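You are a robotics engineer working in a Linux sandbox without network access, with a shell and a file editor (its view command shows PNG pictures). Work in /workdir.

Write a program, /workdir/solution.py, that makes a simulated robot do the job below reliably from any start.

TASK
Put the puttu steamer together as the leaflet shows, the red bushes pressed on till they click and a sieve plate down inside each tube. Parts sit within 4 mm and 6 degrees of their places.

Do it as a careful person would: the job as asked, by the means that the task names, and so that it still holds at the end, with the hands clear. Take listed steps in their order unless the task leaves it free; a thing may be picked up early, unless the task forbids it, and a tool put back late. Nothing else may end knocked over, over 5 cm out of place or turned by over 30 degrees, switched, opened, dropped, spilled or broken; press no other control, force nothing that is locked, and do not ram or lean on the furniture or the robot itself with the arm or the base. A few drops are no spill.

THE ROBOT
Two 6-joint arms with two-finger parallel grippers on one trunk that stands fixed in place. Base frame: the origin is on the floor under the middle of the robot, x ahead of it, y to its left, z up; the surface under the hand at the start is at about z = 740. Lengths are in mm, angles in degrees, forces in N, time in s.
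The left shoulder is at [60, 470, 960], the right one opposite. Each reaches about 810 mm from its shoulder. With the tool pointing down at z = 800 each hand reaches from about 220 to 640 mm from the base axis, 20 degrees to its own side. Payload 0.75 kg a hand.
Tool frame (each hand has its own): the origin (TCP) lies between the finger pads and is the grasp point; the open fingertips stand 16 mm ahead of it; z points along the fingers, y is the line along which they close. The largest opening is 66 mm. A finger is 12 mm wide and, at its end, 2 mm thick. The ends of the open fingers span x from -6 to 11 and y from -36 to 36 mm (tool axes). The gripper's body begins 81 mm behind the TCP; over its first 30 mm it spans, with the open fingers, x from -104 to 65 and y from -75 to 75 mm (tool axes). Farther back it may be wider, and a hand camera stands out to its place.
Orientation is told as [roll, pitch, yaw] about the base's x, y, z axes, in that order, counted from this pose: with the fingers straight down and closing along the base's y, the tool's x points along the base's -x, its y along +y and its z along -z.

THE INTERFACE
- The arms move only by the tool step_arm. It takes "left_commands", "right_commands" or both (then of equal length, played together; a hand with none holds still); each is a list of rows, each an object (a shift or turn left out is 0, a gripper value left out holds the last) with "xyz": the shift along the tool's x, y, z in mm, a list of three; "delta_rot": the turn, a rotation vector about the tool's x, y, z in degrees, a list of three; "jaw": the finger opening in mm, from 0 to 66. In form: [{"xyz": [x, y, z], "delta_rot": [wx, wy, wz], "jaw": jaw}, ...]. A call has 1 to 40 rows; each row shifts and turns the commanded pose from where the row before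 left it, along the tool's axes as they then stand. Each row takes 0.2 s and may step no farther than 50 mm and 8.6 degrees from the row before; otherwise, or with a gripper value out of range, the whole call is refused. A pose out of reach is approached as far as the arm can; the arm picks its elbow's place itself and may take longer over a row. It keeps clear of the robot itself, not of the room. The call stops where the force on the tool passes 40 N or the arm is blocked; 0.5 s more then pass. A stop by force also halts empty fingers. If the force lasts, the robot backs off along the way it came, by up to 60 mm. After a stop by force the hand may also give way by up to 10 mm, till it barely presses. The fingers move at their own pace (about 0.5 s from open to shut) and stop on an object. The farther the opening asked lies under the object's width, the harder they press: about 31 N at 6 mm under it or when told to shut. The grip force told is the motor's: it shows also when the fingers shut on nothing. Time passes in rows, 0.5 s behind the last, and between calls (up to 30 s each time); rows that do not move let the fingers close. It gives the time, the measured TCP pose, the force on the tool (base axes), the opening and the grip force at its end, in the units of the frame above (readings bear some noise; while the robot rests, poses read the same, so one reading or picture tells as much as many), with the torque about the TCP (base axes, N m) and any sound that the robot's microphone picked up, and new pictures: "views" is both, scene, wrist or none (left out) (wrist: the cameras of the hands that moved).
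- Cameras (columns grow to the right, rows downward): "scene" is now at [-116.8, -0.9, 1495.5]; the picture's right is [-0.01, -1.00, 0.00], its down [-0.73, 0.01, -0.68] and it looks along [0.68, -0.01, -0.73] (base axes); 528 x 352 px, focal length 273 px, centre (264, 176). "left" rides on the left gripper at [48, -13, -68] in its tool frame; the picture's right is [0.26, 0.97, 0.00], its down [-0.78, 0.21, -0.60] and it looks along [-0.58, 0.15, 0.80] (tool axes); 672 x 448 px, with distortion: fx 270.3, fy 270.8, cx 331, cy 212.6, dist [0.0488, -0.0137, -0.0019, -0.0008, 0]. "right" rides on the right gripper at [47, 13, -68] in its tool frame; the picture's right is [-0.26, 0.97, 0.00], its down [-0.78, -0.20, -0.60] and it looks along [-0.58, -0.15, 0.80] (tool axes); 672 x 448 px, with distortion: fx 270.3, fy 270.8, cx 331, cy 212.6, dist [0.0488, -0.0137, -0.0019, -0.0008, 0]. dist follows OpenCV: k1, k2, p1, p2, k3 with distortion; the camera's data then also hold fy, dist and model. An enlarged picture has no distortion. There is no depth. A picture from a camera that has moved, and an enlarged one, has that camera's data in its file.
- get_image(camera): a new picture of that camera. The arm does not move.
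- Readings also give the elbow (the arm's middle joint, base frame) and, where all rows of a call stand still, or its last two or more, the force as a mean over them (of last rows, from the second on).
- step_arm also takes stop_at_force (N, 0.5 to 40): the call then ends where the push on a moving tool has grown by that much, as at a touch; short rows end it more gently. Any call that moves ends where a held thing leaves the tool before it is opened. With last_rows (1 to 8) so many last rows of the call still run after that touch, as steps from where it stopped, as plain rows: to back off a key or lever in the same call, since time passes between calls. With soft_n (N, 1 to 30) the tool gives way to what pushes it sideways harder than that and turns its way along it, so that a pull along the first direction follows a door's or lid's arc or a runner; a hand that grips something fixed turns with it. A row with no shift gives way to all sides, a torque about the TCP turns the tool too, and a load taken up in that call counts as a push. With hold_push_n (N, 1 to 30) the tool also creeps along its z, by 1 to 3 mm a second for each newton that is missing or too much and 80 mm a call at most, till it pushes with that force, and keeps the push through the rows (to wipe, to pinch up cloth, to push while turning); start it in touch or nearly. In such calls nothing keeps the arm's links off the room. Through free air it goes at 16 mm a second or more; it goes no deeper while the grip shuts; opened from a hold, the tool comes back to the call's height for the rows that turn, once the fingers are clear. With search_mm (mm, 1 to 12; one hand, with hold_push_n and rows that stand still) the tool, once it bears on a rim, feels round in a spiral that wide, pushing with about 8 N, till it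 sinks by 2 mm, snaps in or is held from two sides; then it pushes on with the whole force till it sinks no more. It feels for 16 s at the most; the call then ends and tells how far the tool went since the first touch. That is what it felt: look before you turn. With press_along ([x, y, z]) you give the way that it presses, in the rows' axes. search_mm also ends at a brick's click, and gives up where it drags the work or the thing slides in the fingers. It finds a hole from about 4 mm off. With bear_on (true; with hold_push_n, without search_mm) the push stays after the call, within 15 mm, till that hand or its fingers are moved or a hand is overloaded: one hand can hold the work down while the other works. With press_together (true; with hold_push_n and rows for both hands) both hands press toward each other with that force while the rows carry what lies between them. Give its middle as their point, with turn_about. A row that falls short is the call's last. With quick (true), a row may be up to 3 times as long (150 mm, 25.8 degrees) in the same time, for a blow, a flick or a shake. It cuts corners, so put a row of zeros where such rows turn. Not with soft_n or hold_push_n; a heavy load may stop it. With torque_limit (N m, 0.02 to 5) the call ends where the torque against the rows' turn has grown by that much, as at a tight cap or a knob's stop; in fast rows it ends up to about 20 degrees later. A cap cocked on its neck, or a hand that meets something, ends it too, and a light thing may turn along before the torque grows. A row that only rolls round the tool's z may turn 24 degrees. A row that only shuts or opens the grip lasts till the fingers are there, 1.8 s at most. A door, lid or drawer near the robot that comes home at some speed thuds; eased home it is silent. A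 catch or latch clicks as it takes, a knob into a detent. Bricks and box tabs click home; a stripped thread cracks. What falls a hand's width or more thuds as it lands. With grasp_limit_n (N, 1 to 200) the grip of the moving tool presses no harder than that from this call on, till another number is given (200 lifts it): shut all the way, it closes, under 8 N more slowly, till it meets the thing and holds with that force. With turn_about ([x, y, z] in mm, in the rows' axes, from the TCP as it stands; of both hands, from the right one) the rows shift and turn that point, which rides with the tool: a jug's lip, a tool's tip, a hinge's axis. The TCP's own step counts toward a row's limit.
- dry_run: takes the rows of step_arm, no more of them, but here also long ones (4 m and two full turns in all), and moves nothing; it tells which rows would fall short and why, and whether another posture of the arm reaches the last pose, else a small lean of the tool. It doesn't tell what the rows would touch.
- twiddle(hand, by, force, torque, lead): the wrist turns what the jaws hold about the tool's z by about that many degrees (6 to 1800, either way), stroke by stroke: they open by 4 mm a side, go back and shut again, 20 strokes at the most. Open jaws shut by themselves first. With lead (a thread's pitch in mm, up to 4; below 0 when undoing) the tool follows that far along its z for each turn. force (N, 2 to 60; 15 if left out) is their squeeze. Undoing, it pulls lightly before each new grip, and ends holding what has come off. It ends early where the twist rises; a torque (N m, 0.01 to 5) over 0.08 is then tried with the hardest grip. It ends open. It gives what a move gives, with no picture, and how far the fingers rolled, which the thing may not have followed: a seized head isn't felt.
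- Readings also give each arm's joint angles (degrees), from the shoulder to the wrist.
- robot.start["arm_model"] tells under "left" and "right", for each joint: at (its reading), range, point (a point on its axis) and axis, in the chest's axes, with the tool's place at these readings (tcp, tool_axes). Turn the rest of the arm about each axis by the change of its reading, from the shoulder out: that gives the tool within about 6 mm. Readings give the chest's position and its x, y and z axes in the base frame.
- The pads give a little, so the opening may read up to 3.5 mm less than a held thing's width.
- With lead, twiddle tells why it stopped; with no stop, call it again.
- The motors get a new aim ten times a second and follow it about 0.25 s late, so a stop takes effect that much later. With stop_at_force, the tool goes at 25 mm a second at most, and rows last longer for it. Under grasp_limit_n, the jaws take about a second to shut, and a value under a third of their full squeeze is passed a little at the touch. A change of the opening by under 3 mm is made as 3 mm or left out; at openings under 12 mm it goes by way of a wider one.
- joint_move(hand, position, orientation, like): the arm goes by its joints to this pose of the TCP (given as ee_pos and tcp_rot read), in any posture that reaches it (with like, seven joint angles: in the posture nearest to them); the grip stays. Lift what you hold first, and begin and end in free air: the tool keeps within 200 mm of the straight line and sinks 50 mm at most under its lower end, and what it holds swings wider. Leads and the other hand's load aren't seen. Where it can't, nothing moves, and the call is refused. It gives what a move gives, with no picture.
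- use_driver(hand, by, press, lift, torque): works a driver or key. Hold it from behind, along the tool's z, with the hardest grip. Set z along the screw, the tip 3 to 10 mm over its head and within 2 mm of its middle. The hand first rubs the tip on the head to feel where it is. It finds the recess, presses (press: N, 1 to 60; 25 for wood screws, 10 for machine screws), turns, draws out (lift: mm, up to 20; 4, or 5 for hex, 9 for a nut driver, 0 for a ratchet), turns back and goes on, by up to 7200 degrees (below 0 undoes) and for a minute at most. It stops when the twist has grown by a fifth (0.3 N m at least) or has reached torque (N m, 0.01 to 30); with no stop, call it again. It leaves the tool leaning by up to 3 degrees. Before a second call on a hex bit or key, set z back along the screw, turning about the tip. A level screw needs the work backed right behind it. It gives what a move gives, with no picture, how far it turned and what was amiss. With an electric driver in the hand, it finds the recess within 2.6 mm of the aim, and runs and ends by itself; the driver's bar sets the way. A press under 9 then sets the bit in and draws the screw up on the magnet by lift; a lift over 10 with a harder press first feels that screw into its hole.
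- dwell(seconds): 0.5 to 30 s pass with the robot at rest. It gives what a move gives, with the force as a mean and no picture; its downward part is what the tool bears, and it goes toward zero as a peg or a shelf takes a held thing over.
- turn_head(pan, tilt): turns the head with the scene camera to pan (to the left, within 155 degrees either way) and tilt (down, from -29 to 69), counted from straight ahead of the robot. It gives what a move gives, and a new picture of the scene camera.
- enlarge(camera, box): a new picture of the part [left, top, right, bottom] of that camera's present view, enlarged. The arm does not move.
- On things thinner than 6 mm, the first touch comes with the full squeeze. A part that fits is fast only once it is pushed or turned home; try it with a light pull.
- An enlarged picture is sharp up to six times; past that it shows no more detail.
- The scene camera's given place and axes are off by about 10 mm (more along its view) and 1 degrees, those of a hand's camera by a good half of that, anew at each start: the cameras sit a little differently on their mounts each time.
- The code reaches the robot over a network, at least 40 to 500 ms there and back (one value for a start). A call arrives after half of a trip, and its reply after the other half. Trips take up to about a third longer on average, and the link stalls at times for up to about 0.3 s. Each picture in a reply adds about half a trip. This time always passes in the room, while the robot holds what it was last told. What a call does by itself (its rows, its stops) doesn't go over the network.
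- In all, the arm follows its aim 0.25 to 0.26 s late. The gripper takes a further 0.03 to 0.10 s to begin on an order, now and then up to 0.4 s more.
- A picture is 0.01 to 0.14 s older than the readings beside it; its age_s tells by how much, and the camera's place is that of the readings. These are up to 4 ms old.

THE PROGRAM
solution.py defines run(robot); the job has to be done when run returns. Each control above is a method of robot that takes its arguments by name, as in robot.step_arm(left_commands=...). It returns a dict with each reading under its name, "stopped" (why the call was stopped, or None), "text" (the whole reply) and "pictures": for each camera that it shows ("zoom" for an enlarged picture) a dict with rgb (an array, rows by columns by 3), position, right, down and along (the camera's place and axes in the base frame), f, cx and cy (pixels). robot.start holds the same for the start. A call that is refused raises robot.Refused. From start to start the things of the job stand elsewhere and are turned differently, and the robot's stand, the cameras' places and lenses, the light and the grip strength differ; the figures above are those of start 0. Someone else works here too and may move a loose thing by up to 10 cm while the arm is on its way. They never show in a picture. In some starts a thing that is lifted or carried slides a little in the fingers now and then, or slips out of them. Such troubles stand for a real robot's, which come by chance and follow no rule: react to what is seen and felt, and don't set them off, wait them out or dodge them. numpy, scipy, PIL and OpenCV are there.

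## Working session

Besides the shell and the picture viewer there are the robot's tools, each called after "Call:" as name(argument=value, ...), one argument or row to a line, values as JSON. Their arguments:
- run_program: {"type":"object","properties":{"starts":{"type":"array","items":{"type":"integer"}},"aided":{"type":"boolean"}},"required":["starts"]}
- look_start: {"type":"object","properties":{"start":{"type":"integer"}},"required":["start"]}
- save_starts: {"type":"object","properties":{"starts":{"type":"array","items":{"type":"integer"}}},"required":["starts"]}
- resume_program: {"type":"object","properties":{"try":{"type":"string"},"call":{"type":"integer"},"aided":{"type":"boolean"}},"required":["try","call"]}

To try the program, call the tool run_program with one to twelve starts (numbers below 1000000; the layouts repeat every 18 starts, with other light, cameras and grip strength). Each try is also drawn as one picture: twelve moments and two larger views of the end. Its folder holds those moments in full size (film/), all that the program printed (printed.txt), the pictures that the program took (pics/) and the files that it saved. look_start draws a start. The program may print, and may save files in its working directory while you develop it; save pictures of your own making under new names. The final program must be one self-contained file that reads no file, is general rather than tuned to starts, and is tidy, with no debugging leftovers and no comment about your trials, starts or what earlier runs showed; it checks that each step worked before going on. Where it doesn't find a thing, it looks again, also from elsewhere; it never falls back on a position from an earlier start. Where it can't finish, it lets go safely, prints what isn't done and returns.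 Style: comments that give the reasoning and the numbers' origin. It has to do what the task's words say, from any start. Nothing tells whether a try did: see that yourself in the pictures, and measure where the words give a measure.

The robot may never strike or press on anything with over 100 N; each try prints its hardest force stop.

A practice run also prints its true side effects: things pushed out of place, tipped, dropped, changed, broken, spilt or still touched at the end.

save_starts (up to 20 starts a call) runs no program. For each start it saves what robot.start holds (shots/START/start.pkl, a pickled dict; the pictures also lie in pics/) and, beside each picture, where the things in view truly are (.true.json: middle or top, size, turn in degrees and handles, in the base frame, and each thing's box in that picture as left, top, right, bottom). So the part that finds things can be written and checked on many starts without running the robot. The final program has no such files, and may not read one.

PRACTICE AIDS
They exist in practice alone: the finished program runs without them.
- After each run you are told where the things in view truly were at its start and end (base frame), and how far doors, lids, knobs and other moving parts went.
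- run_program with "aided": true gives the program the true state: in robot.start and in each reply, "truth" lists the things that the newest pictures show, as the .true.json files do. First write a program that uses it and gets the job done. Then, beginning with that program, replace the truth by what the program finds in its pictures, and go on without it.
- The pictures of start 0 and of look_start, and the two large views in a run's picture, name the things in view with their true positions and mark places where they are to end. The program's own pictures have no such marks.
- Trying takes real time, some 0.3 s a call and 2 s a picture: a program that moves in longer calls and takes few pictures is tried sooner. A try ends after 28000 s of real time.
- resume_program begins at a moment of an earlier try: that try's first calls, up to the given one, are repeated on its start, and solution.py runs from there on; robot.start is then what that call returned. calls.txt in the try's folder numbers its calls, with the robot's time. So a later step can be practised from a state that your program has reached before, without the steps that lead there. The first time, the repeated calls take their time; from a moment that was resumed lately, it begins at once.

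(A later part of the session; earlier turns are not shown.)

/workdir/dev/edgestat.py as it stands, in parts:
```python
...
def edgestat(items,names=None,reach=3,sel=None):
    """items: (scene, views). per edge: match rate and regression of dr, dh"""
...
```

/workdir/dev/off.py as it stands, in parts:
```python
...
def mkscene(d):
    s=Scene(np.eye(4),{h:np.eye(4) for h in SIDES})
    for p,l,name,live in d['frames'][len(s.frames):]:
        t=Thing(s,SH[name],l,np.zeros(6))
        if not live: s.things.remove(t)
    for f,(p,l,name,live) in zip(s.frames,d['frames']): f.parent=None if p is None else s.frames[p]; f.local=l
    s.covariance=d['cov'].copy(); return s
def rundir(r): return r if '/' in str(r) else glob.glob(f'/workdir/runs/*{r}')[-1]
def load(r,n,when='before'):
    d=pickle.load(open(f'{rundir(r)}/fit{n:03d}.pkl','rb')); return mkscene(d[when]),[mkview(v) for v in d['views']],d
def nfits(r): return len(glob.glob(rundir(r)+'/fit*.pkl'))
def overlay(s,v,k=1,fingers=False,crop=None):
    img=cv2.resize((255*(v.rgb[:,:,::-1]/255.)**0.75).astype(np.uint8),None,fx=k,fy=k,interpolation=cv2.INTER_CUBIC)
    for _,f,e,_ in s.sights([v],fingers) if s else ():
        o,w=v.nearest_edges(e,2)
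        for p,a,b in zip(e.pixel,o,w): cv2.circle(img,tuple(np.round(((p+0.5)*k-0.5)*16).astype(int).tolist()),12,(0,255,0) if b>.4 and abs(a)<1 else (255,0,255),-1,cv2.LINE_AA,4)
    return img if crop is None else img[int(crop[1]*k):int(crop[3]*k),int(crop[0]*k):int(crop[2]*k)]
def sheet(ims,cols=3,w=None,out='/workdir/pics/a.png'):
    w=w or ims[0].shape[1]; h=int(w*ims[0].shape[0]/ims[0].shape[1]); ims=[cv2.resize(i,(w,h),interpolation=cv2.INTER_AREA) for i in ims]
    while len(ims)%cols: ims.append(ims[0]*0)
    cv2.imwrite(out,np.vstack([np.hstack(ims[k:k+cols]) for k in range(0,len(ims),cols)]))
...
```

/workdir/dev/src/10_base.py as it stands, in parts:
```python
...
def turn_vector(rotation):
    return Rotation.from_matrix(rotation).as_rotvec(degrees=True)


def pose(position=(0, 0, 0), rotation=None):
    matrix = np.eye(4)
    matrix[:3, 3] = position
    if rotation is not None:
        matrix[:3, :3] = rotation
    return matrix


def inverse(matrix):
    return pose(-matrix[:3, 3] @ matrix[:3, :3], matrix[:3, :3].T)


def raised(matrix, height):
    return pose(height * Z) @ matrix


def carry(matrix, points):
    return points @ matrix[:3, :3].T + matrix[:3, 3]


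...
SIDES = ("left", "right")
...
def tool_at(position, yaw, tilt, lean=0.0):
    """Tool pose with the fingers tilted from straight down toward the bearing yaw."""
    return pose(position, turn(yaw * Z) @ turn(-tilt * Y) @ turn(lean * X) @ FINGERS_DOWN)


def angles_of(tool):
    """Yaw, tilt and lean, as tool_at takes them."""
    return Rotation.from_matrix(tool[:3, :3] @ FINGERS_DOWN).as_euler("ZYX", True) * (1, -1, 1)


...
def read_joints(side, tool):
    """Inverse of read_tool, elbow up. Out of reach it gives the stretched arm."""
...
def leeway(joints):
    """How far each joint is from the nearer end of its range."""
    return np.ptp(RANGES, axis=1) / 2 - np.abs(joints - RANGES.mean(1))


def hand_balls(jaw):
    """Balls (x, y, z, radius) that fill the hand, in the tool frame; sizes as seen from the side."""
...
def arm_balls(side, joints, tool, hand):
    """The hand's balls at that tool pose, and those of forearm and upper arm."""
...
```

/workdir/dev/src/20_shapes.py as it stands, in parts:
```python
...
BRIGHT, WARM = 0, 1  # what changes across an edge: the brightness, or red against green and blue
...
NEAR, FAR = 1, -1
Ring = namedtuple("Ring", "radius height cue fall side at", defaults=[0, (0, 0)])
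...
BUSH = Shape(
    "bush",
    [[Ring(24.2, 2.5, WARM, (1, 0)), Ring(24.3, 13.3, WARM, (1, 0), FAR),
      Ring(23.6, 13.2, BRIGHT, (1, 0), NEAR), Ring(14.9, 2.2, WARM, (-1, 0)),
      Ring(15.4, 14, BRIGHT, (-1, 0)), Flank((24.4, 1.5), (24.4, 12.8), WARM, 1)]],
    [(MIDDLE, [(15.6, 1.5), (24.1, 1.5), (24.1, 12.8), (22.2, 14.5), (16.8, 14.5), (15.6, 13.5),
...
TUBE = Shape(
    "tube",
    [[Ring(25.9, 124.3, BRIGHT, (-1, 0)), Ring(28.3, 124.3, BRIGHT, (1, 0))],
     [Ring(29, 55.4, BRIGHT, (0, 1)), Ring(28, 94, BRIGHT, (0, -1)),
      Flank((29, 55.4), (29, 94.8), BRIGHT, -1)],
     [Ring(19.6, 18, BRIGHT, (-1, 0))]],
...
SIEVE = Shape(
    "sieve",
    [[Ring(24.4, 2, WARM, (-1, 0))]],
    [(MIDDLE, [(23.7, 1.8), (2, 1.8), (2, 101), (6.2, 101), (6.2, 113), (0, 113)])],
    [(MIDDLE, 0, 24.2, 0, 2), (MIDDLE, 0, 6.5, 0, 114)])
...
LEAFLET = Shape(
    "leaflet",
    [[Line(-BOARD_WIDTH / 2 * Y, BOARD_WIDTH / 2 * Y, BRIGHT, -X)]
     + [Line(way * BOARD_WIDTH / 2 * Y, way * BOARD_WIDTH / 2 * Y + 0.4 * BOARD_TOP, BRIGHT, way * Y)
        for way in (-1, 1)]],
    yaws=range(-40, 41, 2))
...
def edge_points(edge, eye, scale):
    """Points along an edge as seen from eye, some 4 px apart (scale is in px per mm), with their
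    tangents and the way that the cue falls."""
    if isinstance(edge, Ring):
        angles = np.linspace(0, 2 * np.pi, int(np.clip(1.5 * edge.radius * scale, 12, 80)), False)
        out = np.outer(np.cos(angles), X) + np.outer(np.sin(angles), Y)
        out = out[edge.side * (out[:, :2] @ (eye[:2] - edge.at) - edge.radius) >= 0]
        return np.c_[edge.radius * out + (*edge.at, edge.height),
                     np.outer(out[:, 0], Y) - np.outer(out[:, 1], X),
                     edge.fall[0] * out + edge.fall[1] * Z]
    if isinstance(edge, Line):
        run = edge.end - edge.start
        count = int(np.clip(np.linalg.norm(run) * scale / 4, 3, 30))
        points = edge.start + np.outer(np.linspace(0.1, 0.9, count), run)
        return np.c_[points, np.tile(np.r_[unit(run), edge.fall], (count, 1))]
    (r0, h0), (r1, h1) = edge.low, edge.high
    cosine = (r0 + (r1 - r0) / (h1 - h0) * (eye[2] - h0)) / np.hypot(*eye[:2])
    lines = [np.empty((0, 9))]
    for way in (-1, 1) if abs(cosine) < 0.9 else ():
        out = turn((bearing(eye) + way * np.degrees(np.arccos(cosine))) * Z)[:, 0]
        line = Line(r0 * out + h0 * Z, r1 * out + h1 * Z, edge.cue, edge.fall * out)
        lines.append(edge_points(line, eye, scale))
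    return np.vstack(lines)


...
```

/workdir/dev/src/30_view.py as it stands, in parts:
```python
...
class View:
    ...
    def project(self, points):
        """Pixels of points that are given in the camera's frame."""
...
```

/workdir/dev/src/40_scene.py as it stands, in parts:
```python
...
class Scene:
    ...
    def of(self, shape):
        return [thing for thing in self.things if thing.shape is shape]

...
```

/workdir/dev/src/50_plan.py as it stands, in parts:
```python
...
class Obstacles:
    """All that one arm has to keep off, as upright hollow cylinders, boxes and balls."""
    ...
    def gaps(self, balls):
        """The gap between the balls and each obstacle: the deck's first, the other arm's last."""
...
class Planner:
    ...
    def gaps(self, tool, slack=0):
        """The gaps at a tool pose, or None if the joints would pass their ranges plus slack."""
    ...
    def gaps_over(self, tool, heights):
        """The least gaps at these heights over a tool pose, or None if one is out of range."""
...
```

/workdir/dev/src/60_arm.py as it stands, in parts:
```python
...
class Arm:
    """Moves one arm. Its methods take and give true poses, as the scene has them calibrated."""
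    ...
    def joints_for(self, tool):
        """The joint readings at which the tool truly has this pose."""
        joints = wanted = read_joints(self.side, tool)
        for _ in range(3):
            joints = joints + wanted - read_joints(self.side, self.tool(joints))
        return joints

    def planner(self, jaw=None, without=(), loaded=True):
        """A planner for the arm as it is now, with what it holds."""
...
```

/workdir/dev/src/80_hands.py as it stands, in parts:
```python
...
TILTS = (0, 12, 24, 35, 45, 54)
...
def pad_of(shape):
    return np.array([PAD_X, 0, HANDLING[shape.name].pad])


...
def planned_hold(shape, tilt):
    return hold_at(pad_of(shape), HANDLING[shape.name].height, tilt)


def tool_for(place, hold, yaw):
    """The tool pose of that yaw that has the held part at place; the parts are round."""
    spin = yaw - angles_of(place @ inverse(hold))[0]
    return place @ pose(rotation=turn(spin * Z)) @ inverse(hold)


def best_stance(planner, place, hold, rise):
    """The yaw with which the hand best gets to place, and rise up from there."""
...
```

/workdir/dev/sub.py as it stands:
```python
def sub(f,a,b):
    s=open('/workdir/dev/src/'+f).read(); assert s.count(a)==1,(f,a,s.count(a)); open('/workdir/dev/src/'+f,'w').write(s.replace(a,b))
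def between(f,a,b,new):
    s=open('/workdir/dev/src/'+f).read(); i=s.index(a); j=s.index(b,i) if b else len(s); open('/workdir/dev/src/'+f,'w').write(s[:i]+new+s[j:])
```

```bash
cd /workdir/dev; cat > slide.py <<'E'
from off import *
for r in sys.argv[1:]:
  for d in sorted(glob.glob(f'/workdir/runs/*{r}*')):
    out={}
    for n in range(22,nfits(d)+1):
        D=pickle.load(open(f'{d}/fit{n:03d}.pkl','rb')); a,b=mkscene(D['before']),mkscene(D['after'])
        for t,u in zip(a.things,b.things):
            if t.parent in a.grips.values():
                A,B=t.parent.local@t.local,u.parent.local@u.local; p=carry(inverse(A),pad_of(t.shape)); dp=carry(B,p)-pad_of(t.shape); dr=turn_vector(B[:3,:3]@A[:3,:3].T)
                out.setdefault(t.shape.name,[]).append(np.r_[dp,dr,n])
    print(d[-10:])
    for k,v in out.items():
        v=np.array(v); print(' ',k,'rms',np.sqrt((v[:,:6]**2).mean(0)).round(1),'big',*[f"{x[6]:.0f}:{np.round(x[:6]).astype(int).tolist()}" for x in v if np.abs(x[:3]).max()>2 or np.abs(x[3:5]).max()>3])
E
python3 slide.py 024; cat > t3.py <<'E'
from off import *
s,vs,d=load('024_start0',30,'after')
e=[e for e in pickle.load(open(rundir('024_start0')+'/log.pkl','rb')) if e[0]=='track' and e[1]==203][0]
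J={**vs[0].joints,'left':e[9]}; o=Obstacles(s,J,vs[0].jaws,'left'); T=s.tools['left'].pose(J); B=arm_balls('left',e[9],T,hand_balls(60))[:-8]
G=np.array([o.gaps(b[None]) for b in B]); 
for k in np.argsort(G.min(0))[:4]: print(k,G[:,k].min().round(1),G[:,k].argmin(),B[G[:,k].argmin()])
print(T[:3,3],angles_of(T),carry(inverse(s.of(BUSH)[0].pose()),T[:3,3]))
print(open(rundir('024_start0')+'/replies.txt').read().split('\n202 ')[1][:330])
E
python3 t3.py
```

```text
024_start0
  lid rms [0.2 0.1 0.3 0.3 0.7 0.9] big
  bush rms [0.3 0.2 0.4 0.3 0.4 0.7] big
  tube rms [0.2 0.1 0.4 0.1 0.3 0.2] big
  sieve rms [0.5 0.3 0.8 0.1 0.3 0.3] big
  cap rms [0.2 0.1 0.2 0.2 0.3 0.2] big
024_start1
  lid rms [0.3 0.1 0.2 0.1 0.2 0.3] big
  bush rms [0.6 0.2 0.8 1.1 1.4 1.2] big
  tube rms [0.3 0.2 0.6 0.2 0.3 0.3] big
  sieve rms [0.8 0.4 0.6 0.2 0.6 0.3] big
  cap rms [0.3 0.1 0.3 0.1 1.2 0.3] big
024_start3
  lid rms [0.2 0.1 0.5 0.  0.3 0.6] big
  bush rms [0.4 0.1 1.8 0.2 2.  1. ] big 28:[0, 0, 1, 0, -3, 1] 29:[0, 0, 4, 0, 2, -1]
  tube rms [0.8 0.2 1.1 0.1 0.8 0.4] big
  sieve rms [1.1 0.4 1.  0.2 0.6 0.2] big 66:[-2, 0, 0, 0, 1, 0] 79:[1, -1, 2, 0, 0, 1]
  cap rms [0.7 0.3 1.  0.9 0.9 1.9] big 91:[0, 0, -2, -2, -2, 3]
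024_start4
  lid rms [0.3 0.1 0.2 0.  0.4 0.4] big
  bush rms [0.5 0.3 0.9 0.8 1.7 1.1] big 35:[0, 0, 2, -1, -3, 2]
  tube rms [0.5 0.2 1.1 0.1 0.5 0.3] big 55:[-1, 0, 2, 0, 0, 0]
  sieve rms [0.6 0.2 0.8 0.1 0.4 0.2] big
  cap rms [0.2 0.1 0.2 0.1 0.3 0.2] big
29 2.7 6 [244.31  65.48 753.75   1.5 ]
1 12.3 6 [244.31  65.48 753.75   1.5 ]
14 17.9 84 [351.69  58.75 842.19  14.  ]
20 18.0 84 [351.69  58.75 842.19  14.  ]
[270.12  47.79 770.33] [-123.77   24.34    0.84] [ 2.06 -1.65 30.35]
step_arm t=273.5 l:[259.0, 51.6, 764.2] F[-1.0, 4.4, 5.6] w59.8 g0.0 r:[242.8, -448.1, 1135.8] F[-0.3, 0.4, 0.9] w66.0 g0.1
203 step_arm t=274.4 l:[259.6, 50.1, 763.7] F[-1.0, 2.1, 8.2] w59.5 g0.1 r:[242.8, -448.1, 1135.8] F[-0.1, 0.2, 0.2] w66.0 g0.1
204 step_arm t=275.4 l:[259.0, 50.2, 763.0] F[-3.2, 5.5, 9.5] w64.8 g0.0 r:[24
```

```bash
cd /workdir/dev; cat > moves.py <<'E'
import sys,pickle,glob,numpy as np
# when each part's true place changed, between two calls
d=glob.glob(f'/workdir/runs/*{sys.argv[1]}')[-1]; name=sys.argv[2]; last=None
for e in pickle.load(open(d+'/log.pkl','rb')):
    if e[0]=='truth' and int(sys.argv[3])<=e[1]<=int(sys.argv[4]):
        now=[([int(c) for c in t['centre']],t.get('tilt')) for t in e[2] if name in t['name']]
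        if now!=last: print(e[1],*now)
        last=now
E
python3 moves.py 024_start0 bush 184 212; cat > t1.py <<'E'
from off import *
ims=[]
for r,n in (('024_start0',30),('024_start3',55),('024_start3',66)):
    s,vs,d=load(r,n,'after')
    ims.append(overlay(s,vs[0],1,fingers=True)); ims.append(cv2.resize(overlay(s,vs[1],2),(672,448)))
sheet(ims,2)
E
python3 t1.py
```

```text
184 ([230, 175, 747], 0) ([265, 52, 747], 0) ([267, 408, 747], 0)
194 ([230, 175, 747], 0) ([305, 17, 747], 0) ([267, 408, 747], 0)
205 ([230, 175, 747], 0) ([305, 17, 748], 1) ([267, 408, 747], 0)
206 ([230, 175, 747], 0) ([305, 17, 747], 0) ([267, 408, 747], 0)
```

View /workdir/pics/a.png

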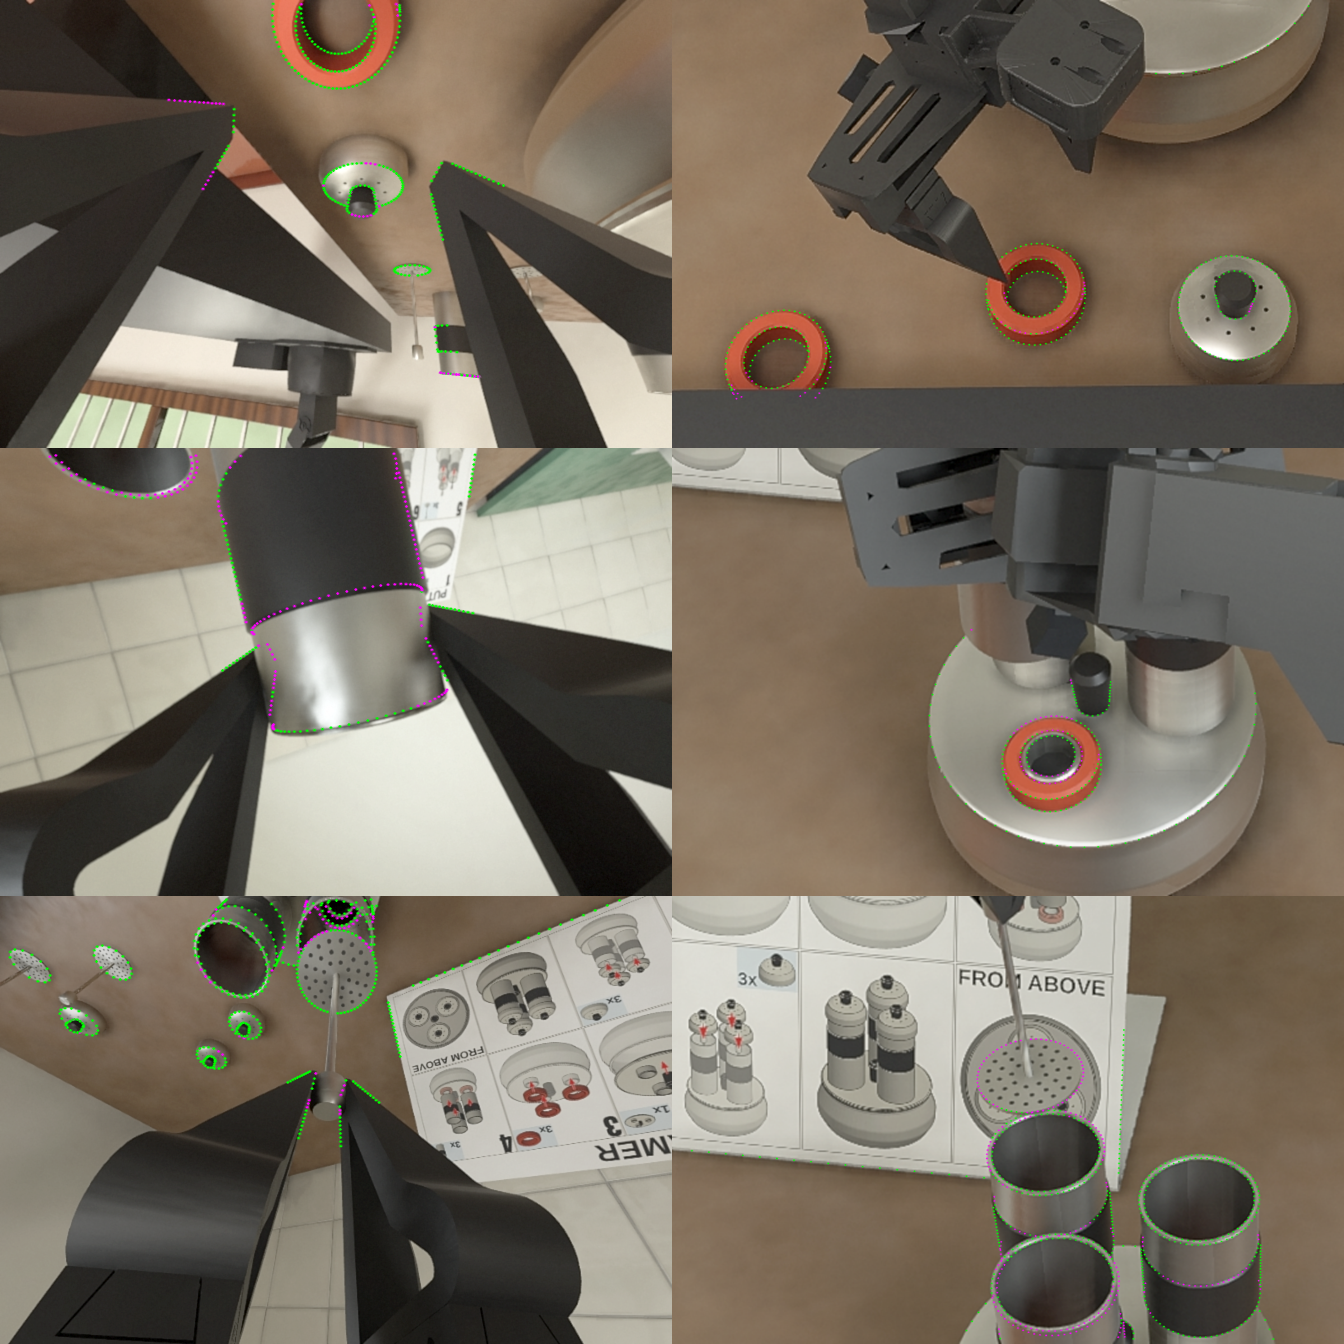

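```bash
cd /workdir/dev; cat >> off.py <<'E'
def mkbody(r,n,when='after'):
    s,vs,d=load(r,n,when); b=object.__new__(Body); b.scene=s; b.joints=dict(vs[0].joints); b.jaws=dict(vs[0].jaws); b.arms={h:Arm(b,h) for h in SIDES}
    for t in s.things:
        for a in b.arms.values():
            if t.parent is a.grip: a.held=t
    b.known_table=cv2.convexHull(np.float32([t.pose()[:2,3] for t in load(r,24)[0].things if t.shape is not LEAFLET and t.parent is None]))
    return b
E
grep "route sieve" ../runs/024_start1/debug.txt | tail -1; cat > t3.py <<'E'
from off import *
b=mkbody('024_start1',78); a=b.arms['right']; P=a.planner(); T=a.tool(); print(T[:3,3],angles_of(T),b.joints['right'],np.sort(P.gaps(T,180))[:3])
for h in (0,30,60,90,120,150,180): print(h,a.joints_for(raised(T,h)))
b=mkbody('024_start3',59); b.joints['right']=read_joints('right',tool_at((250,-450,1130),0,0))
part=b.scene.of(SIEVE)[0]
for tube in b.scene.of(TUBE):
  for a in b.arms.values():
    P=a.planner(26,without=[part]); place=pose(tube.pose()[:3,3]+20*Z); print(a.side,place[:3,3].round(),end=': ')
    for tilt in TILTS[:5]:
        st=best_stance(P,place,planned_hold(SIEVE,tilt),152)
        if st.yaw is None: print('-',end=' | '); continue
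        tool=tool_for(place,planned_hold(SIEVE,tilt),st.yaw); print(f"{st.cost:.1f} g{P.gaps_over(tool,(0,)).min():.1f} l{leeway(a.joints_for(raised(tool,152))).min():.0f}",end=' | ')
    print()
E
python3 t3.py
```

```text
[1003] route sieve [629. -76.] 11.4 right 45 [270.  90. 740.]
[622.9  -77.04 899.54] [19.23 45.52  0.14] [-39.13  47.6   57.53  26.21  34.49 -37.88] [42.98 81.88 84.77]
0 [-39.13  47.6   57.53  26.21  34.49 -37.88]
30 [-39.15  45.79  55.06  23.68  38.37 -34.78]
60 [-39.16  44.52  51.62  21.5   42.73 -31.95]
90 [-39.18  43.93  46.96  19.61  47.64 -29.32]
120 [-39.19  44.27  40.6   17.96  53.34 -26.77]
150 [-39.2   46.29  31.05  16.46  60.54 -24.08]
180 [-39.22  58.75   0.62  14.47  77.86 -18.9 ]
left [331.  86. 846.]: 3.8 g6.1 l5 | 1.8 g5.4 l20 | 1.4 g6.5 l24 | 2.1 g4.7 l31 | 5.6 g2.3 l35 | 
right [331.  86. 846.]: - | - | - | 5.4 g3.2 l3 | 9.5 g1.4 l18 | 
left [411.  97. 843.]: - | 1.8 g6.3 l12 | 1.4 g5.4 l32 | 3.1 g3.5 l36 | 13.1 g1.0 l34 | 
right [411.  97. 843.]: - | - | - | - | 17.7 g0.6 l3 | 
left [381.  21. 844.]: - | - | 1.5 g5.9 l16 | 2.7 g3.8 l30 | 10.8 g1.2 l43 | 
right [381.  21. 844.]: - | - | - | 3.8 g3.1 l16 | 15.1 g0.7 l20 | 
```

```bash
cd /workdir/dev; cat > t1.py <<'E'
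from off import *
ims=[]
def crop(s,v,p,half):
    px=v.project(carry(inverse(s.cameras[v.camera].pose(v.joints)),p)); u,w=np.clip(px,half,v.size-half).astype(int)
    return cv2.resize(overlay(None,v,1)[w-half:w+half,u-half:u+half],(260,260),interpolation=cv2.INTER_CUBIC)
for r,n in (('024_start3',67),('024_start3',84),('024_start0',72),('024_start1',76),('024_start4',101),('024_start4',66),('024_start0',65),('024_start1',61),('024_start3',77),('024_start0',73)):
    s,vs,d=load(r,n,'after'); T=s.tools[vs[0].camera].pose(vs[0].joints)[:3,3]
    p=min((carry(t.pose(),108*Z) for t in s.of(SIEVE)),key=lambda p:np.linalg.norm(p-T))
    ims+=[crop(s,vs[0],p,70),crop(s,vs[1],p,50)]
sheet(ims,5)
E
python3 t1.py
```

```text
(no output)
```

View /workdir/pics/a.png

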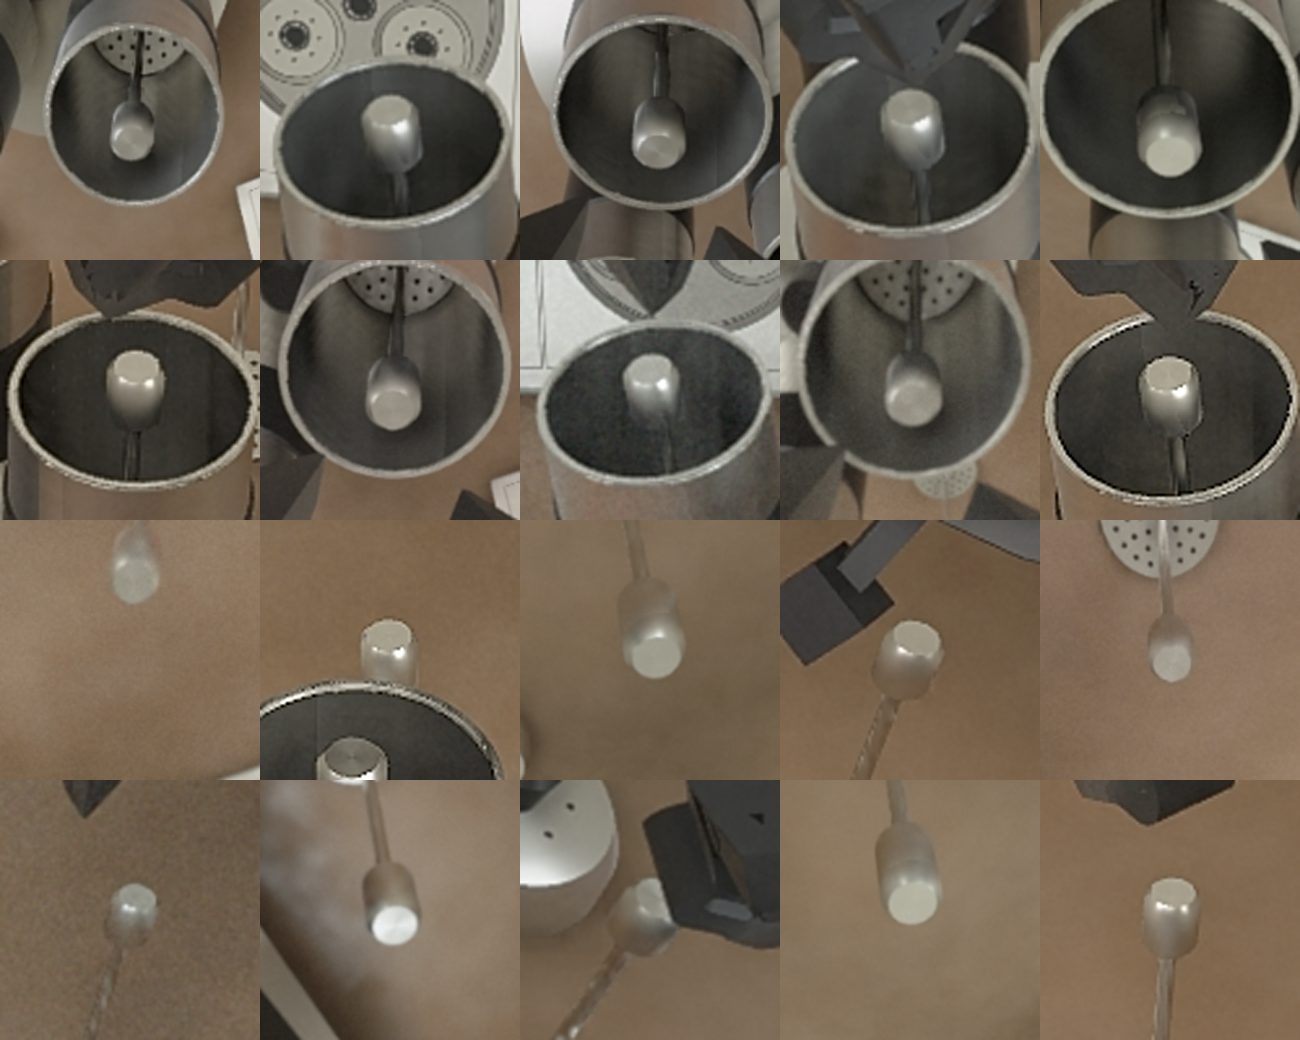

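```bash
cd /workdir/dev; cat > e1.py <<'E'
from sub import *
sub('20_shapes.py',"[[Ring(24.4, 2, WARM, (-1, 0))]],","[[Ring(24.4, 2, WARM, (-1, 0))], [Ring(5, 113.8, BRIGHT, (1, 0), FAR)]],")
sub('20_shapes.py',"scale, 12, 80)","scale, 24, 80)")
E
python3 e1.py; cat edgestat.py | head -40; cat > t2.py <<'E'
from edgestat import *
D=[]
for r in ('024_start0','024_start1','024_start3','024_start4'):
    for n in range(23,nfits(r)+1,2):
        s,vs,d=load(r,n,'after')
        if len(vs)==2: D.append((s,vs))
edgestat(D,['sieve','tube','cap','lid'])
E
python3 t2.py
```

```text
from off import *
def edgestat(items,names=None,reach=3,sel=None):
    """items: (scene, views). per edge: match rate and regression of dr, dh"""
    S={}
    for s,views in items:
        for v in views:
            eye=s.cameras[v.camera].pose(v.joints)
            for t in s.things:
                if names and t.shape.name not in names: continue
                if sel and not sel(s,t): continue
                P=t.pose(v.joints)
                for k,ed in enumerate([e for p in t.shape.patches for e in p]):
                    e=Edges(t.shape._replace(patches=[[ed]]),P,v,eye)
                    e=e.only(e.ahead&v.inside(e.pixel))
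                    if len(e)==0: continue
                    e=e.only(~s.hidden(v.joints,v.jaws,eye[:3,3],e.point))
                    if len(e)==0: continue
                    o,w=v.nearest_edges(e,reach)
                    L=carry(inverse(P),e.point); at=np.array(getattr(ed,'at',(0,0)))
                    out=unit(np.c_[L[:,:2]-at,0*L[:,0]])@P[:3,:3].T
                    if t.shape is LEAFLET: out=np.tile(P[:3,0],(len(e),1))
                    g=np.einsum('ni,nij->nj',e.normal,e.slope)
                    toward=(out*unit((eye[:3,3]-e.point)*(1,1,0))).sum(1)
                    S.setdefault((t.shape.name,k),[ed,[]])[1].append(np.c_[o,w,(g*out).sum(1),g@P[:3,2],toward,np.full(len(e),v.camera=='scene')])
    for (n,k),(ed,R) in sorted(S.items(),key=lambda x:x[0]):
        R=np.vstack(R); o,w,A=R[:,0],R[:,1],R[:,2:4]; x=np.zeros(2)
        for _ in range(8):
            ww=w/(1+((o-A@x)/0.7)**2)**2; x=np.linalg.solve(A.T@(A*ww[:,None])+np.eye(2),A.T@(ww*o))
        good=w*(np.abs(o)<1); good2=w*(np.abs(o-A@x)<1)
        f=lambda m:f"{good2[m].mean():.2f}" if m.any() else '  - '
        print(n,k,type(ed).__name__,np.round(np.array(ed[:2],float),1).tolist(),'n',len(R),f"good {good.mean():.2f}->{good2.mean():.2f} near {f(R[:,4]>.5)} side {f(abs(R[:,4])<=.5)} far {f(R[:,4]<-.5)} head {f(R[:,5]>0)}",'dr,dh',x)
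if __name__=='__main__':
    items=[]
    for r in(0,1,3,4,5):
        s,vs,d=load(f'018_start{r}',22,'after'); items.append((s,vs))
    edgestat(items)
    s,vs=items[1]
    ims=[]
    for v in vs:
        for sight in s.sights([v],False):
cap 0 Ring [27.1, 19.5] n 6483 good 0.84->0.84 near 0.76 side 0.90 far 0.86 head 0.89 dr,dh [-0.03 -0.02]
cap 1 Ring [7.9, 22.5] n 1756 good 0.90->0.90 near 0.98 side 0.78 far   -  head 0.94 dr,dh [-0.09 -0.03]
cap 2 Ring [9.9, 36.3] n 1693 good 0.79->0.80 near   -  side 0.91 far 0.76 head 0.98 dr,dh [-0.07  0.2 ]
cap 3 Flank [[7.9, 22.5], [9.9, 36.3]] n 1120 good 0.93->0.95 near   -  side 0.95 far   -  head 0.95 dr,dh [-0.11  0.02]
lid 0 Ring [85.0, 10.4] n 5337 good 0.93->0.93 near 0.95 side 0.95 far 0.89 head 0.99 dr,dh [-0.    0.13]
lid 1 Ring [8.5, 12.0] n 909 good 0.83->0.87 near 0.97 side 0.73 far   -  head 0.88 dr,dh [0.22 0.04]
lid 2 Ring [10.8, 40.0] n 1049 good 0.71->0.74 near   -  side 0.81 far 0.71 head 0.77 dr,dh [0.08 0.07]
lid 3 Flank [[8.5, 12.0], [10.8, 40.0]] n 1442 good 0.86->0.88 near   -  side 0.88 far   -  head 0.94 dr,dh [-0.06  0.  ]
lid 4 Ring [12.0, 27.0] n 1665 good 0.78->0.86 near 0.81 side 0.88 far 0.89 head 0.89 dr,dh [0.23 0.01]
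lid 5 Ring [12.0, 27.0] n 1678 good 0.81->0.89 near 0.75 side 0.93 far 0.97 head 0.88 dr,dh [0.23 0.01]
lid 6 Ring [12.0, 27.0] n 1559 good 0.89->0.94 near 0.92 side 0.95 far 0.95 head 0.95 dr,dh [ 0.14 -0.08]
sieve 0 Ring [24.4, 2.0] n 5759 good 0.93->0.93 near 0.96 side 0.94 far 0.91 head 0.94 dr,dh [-0.02  0.01]
sieve 1 Ring [5.0, 113.8] n 2052 good 0.52->0.52 near   -  side 0.53 far 0.51 head 0.57 dr,dh [ 0.15 -0.46]
tube 0 Ring [25.9, 124.3] n 9756 good 0.75->0.76 near 0.78 side 0.78 far 0.72 head 0.87 dr,dh [ 0.1  -0.11]
tube 1 Ring [28.3, 124.3] n 10523 good 0.67->0.66 near 0.62 side 0.66 far 0.71 head 0.79 dr,dh [0.01 0.04]
tube 2 Ring [29.0, 55.4] n 5755 good 0.73->0.74 near 0.94 side 0.53 far   -  head 0.79 dr,dh [-0.02 -0.1 ]
tube 3 Ring [28.0, 94.0] n 6016 good 0.49->0.50 near 0.40 side 0.64 far   -  head 0.49 dr,dh [-0.21 -0.02]
tube 4 Flank [[29.0, 55.4], [29.0, 94.8]] n 5221 good 0.79->0.79 near   -  side 0.79 far   -  head 0.80 dr,dh [-0.03 -0.  ]
tube 5 Ring [19.6, 18.0] n 47 good 0.85->0.83 near   -  side 1.00 far 0.83 head   -  dr,dh [-0.    0.17]
```

```bash
cd /workdir/dev; cat > t2.py <<'E'
from edgestat import *
import off
TUBE.patches[1][:]=[Ring(29,55.4,BRIGHT,(0,1),NEAR),Ring(28,94,BRIGHT,(0,-1),NEAR),Ring(29,94.8,BRIGHT,(0,-1),NEAR),Ring(28.2,94.8,BRIGHT,(0,-1),NEAR),Ring(28.2,95.4,BRIGHT,(0,-1),NEAR)]
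TUBE.patches[0][:]=[]
D=[];H=[]
for r in ('024_start0','024_start1','024_start3','024_start4'):
    for n in range(40,62):
        s,vs,d=load(r,n,'after')
        if len(vs)==2: D.append((s,vs)); H.append((s,vs[:1]))
edgestat(D,['tube'],reach=2); print(); edgestat(H,['tube'],sel=lambda s,t:t.parent in s.grips.values())
E
python3 t2.py
```

```text
tube 0 Ring [29.0, 55.4] n 3760 good 0.94->0.94 near 0.97 side 0.90 far   -  head 0.98 dr,dh [-0.02 -0.08]
tube 1 Ring [28.0, 94.0] n 3808 good 0.51->0.55 near 0.40 side 0.81 far   -  head 0.59 dr,dh [-0.17  0.15]
tube 2 Ring [29.0, 94.8] n 3913 good 0.23->0.31 near 0.31 side 0.29 far   -  head 0.35 dr,dh [-0.98 -0.56]
tube 3 Ring [28.2, 94.8] n 3807 good 0.54->0.58 near 0.44 side 0.85 far   -  head 0.60 dr,dh [-0.32 -0.36]
tube 4 Ring [28.2, 95.4] n 3801 good 0.55->0.61 near 0.46 side 0.86 far   -  head 0.59 dr,dh [-0.21 -0.42]
tube 5 Ring [19.6, 18.0] n 44 good 0.73->0.75 near   -  side   -  far 0.75 head   -  dr,dh [0.03 0.3 ]

tube 0 Ring [29.0, 55.4] n 559 good 0.79->0.78 near 0.83 side 0.73 far   -  head   -  dr,dh [0.1 0.3]
tube 1 Ring [28.0, 94.0] n 826 good 0.19->0.50 near 0.38 side 0.68 far   -  head   -  dr,dh [-0.31  0.24]
tube 2 Ring [29.0, 94.8] n 818 good 0.10->0.22 near 0.28 side 0.11 far   -  head   -  dr,dh [0.58 0.31]
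tube 3 Ring [28.2, 94.8] n 827 good 0.28->0.58 near 0.51 side 0.70 far   -  head   -  dr,dh [-0.36 -0.01]
tube 4 Ring [28.2, 95.4] n 827 good 0.51->0.59 near 0.54 side 0.68 far   -  head   -  dr,dh [-0.27 -0.26]
```

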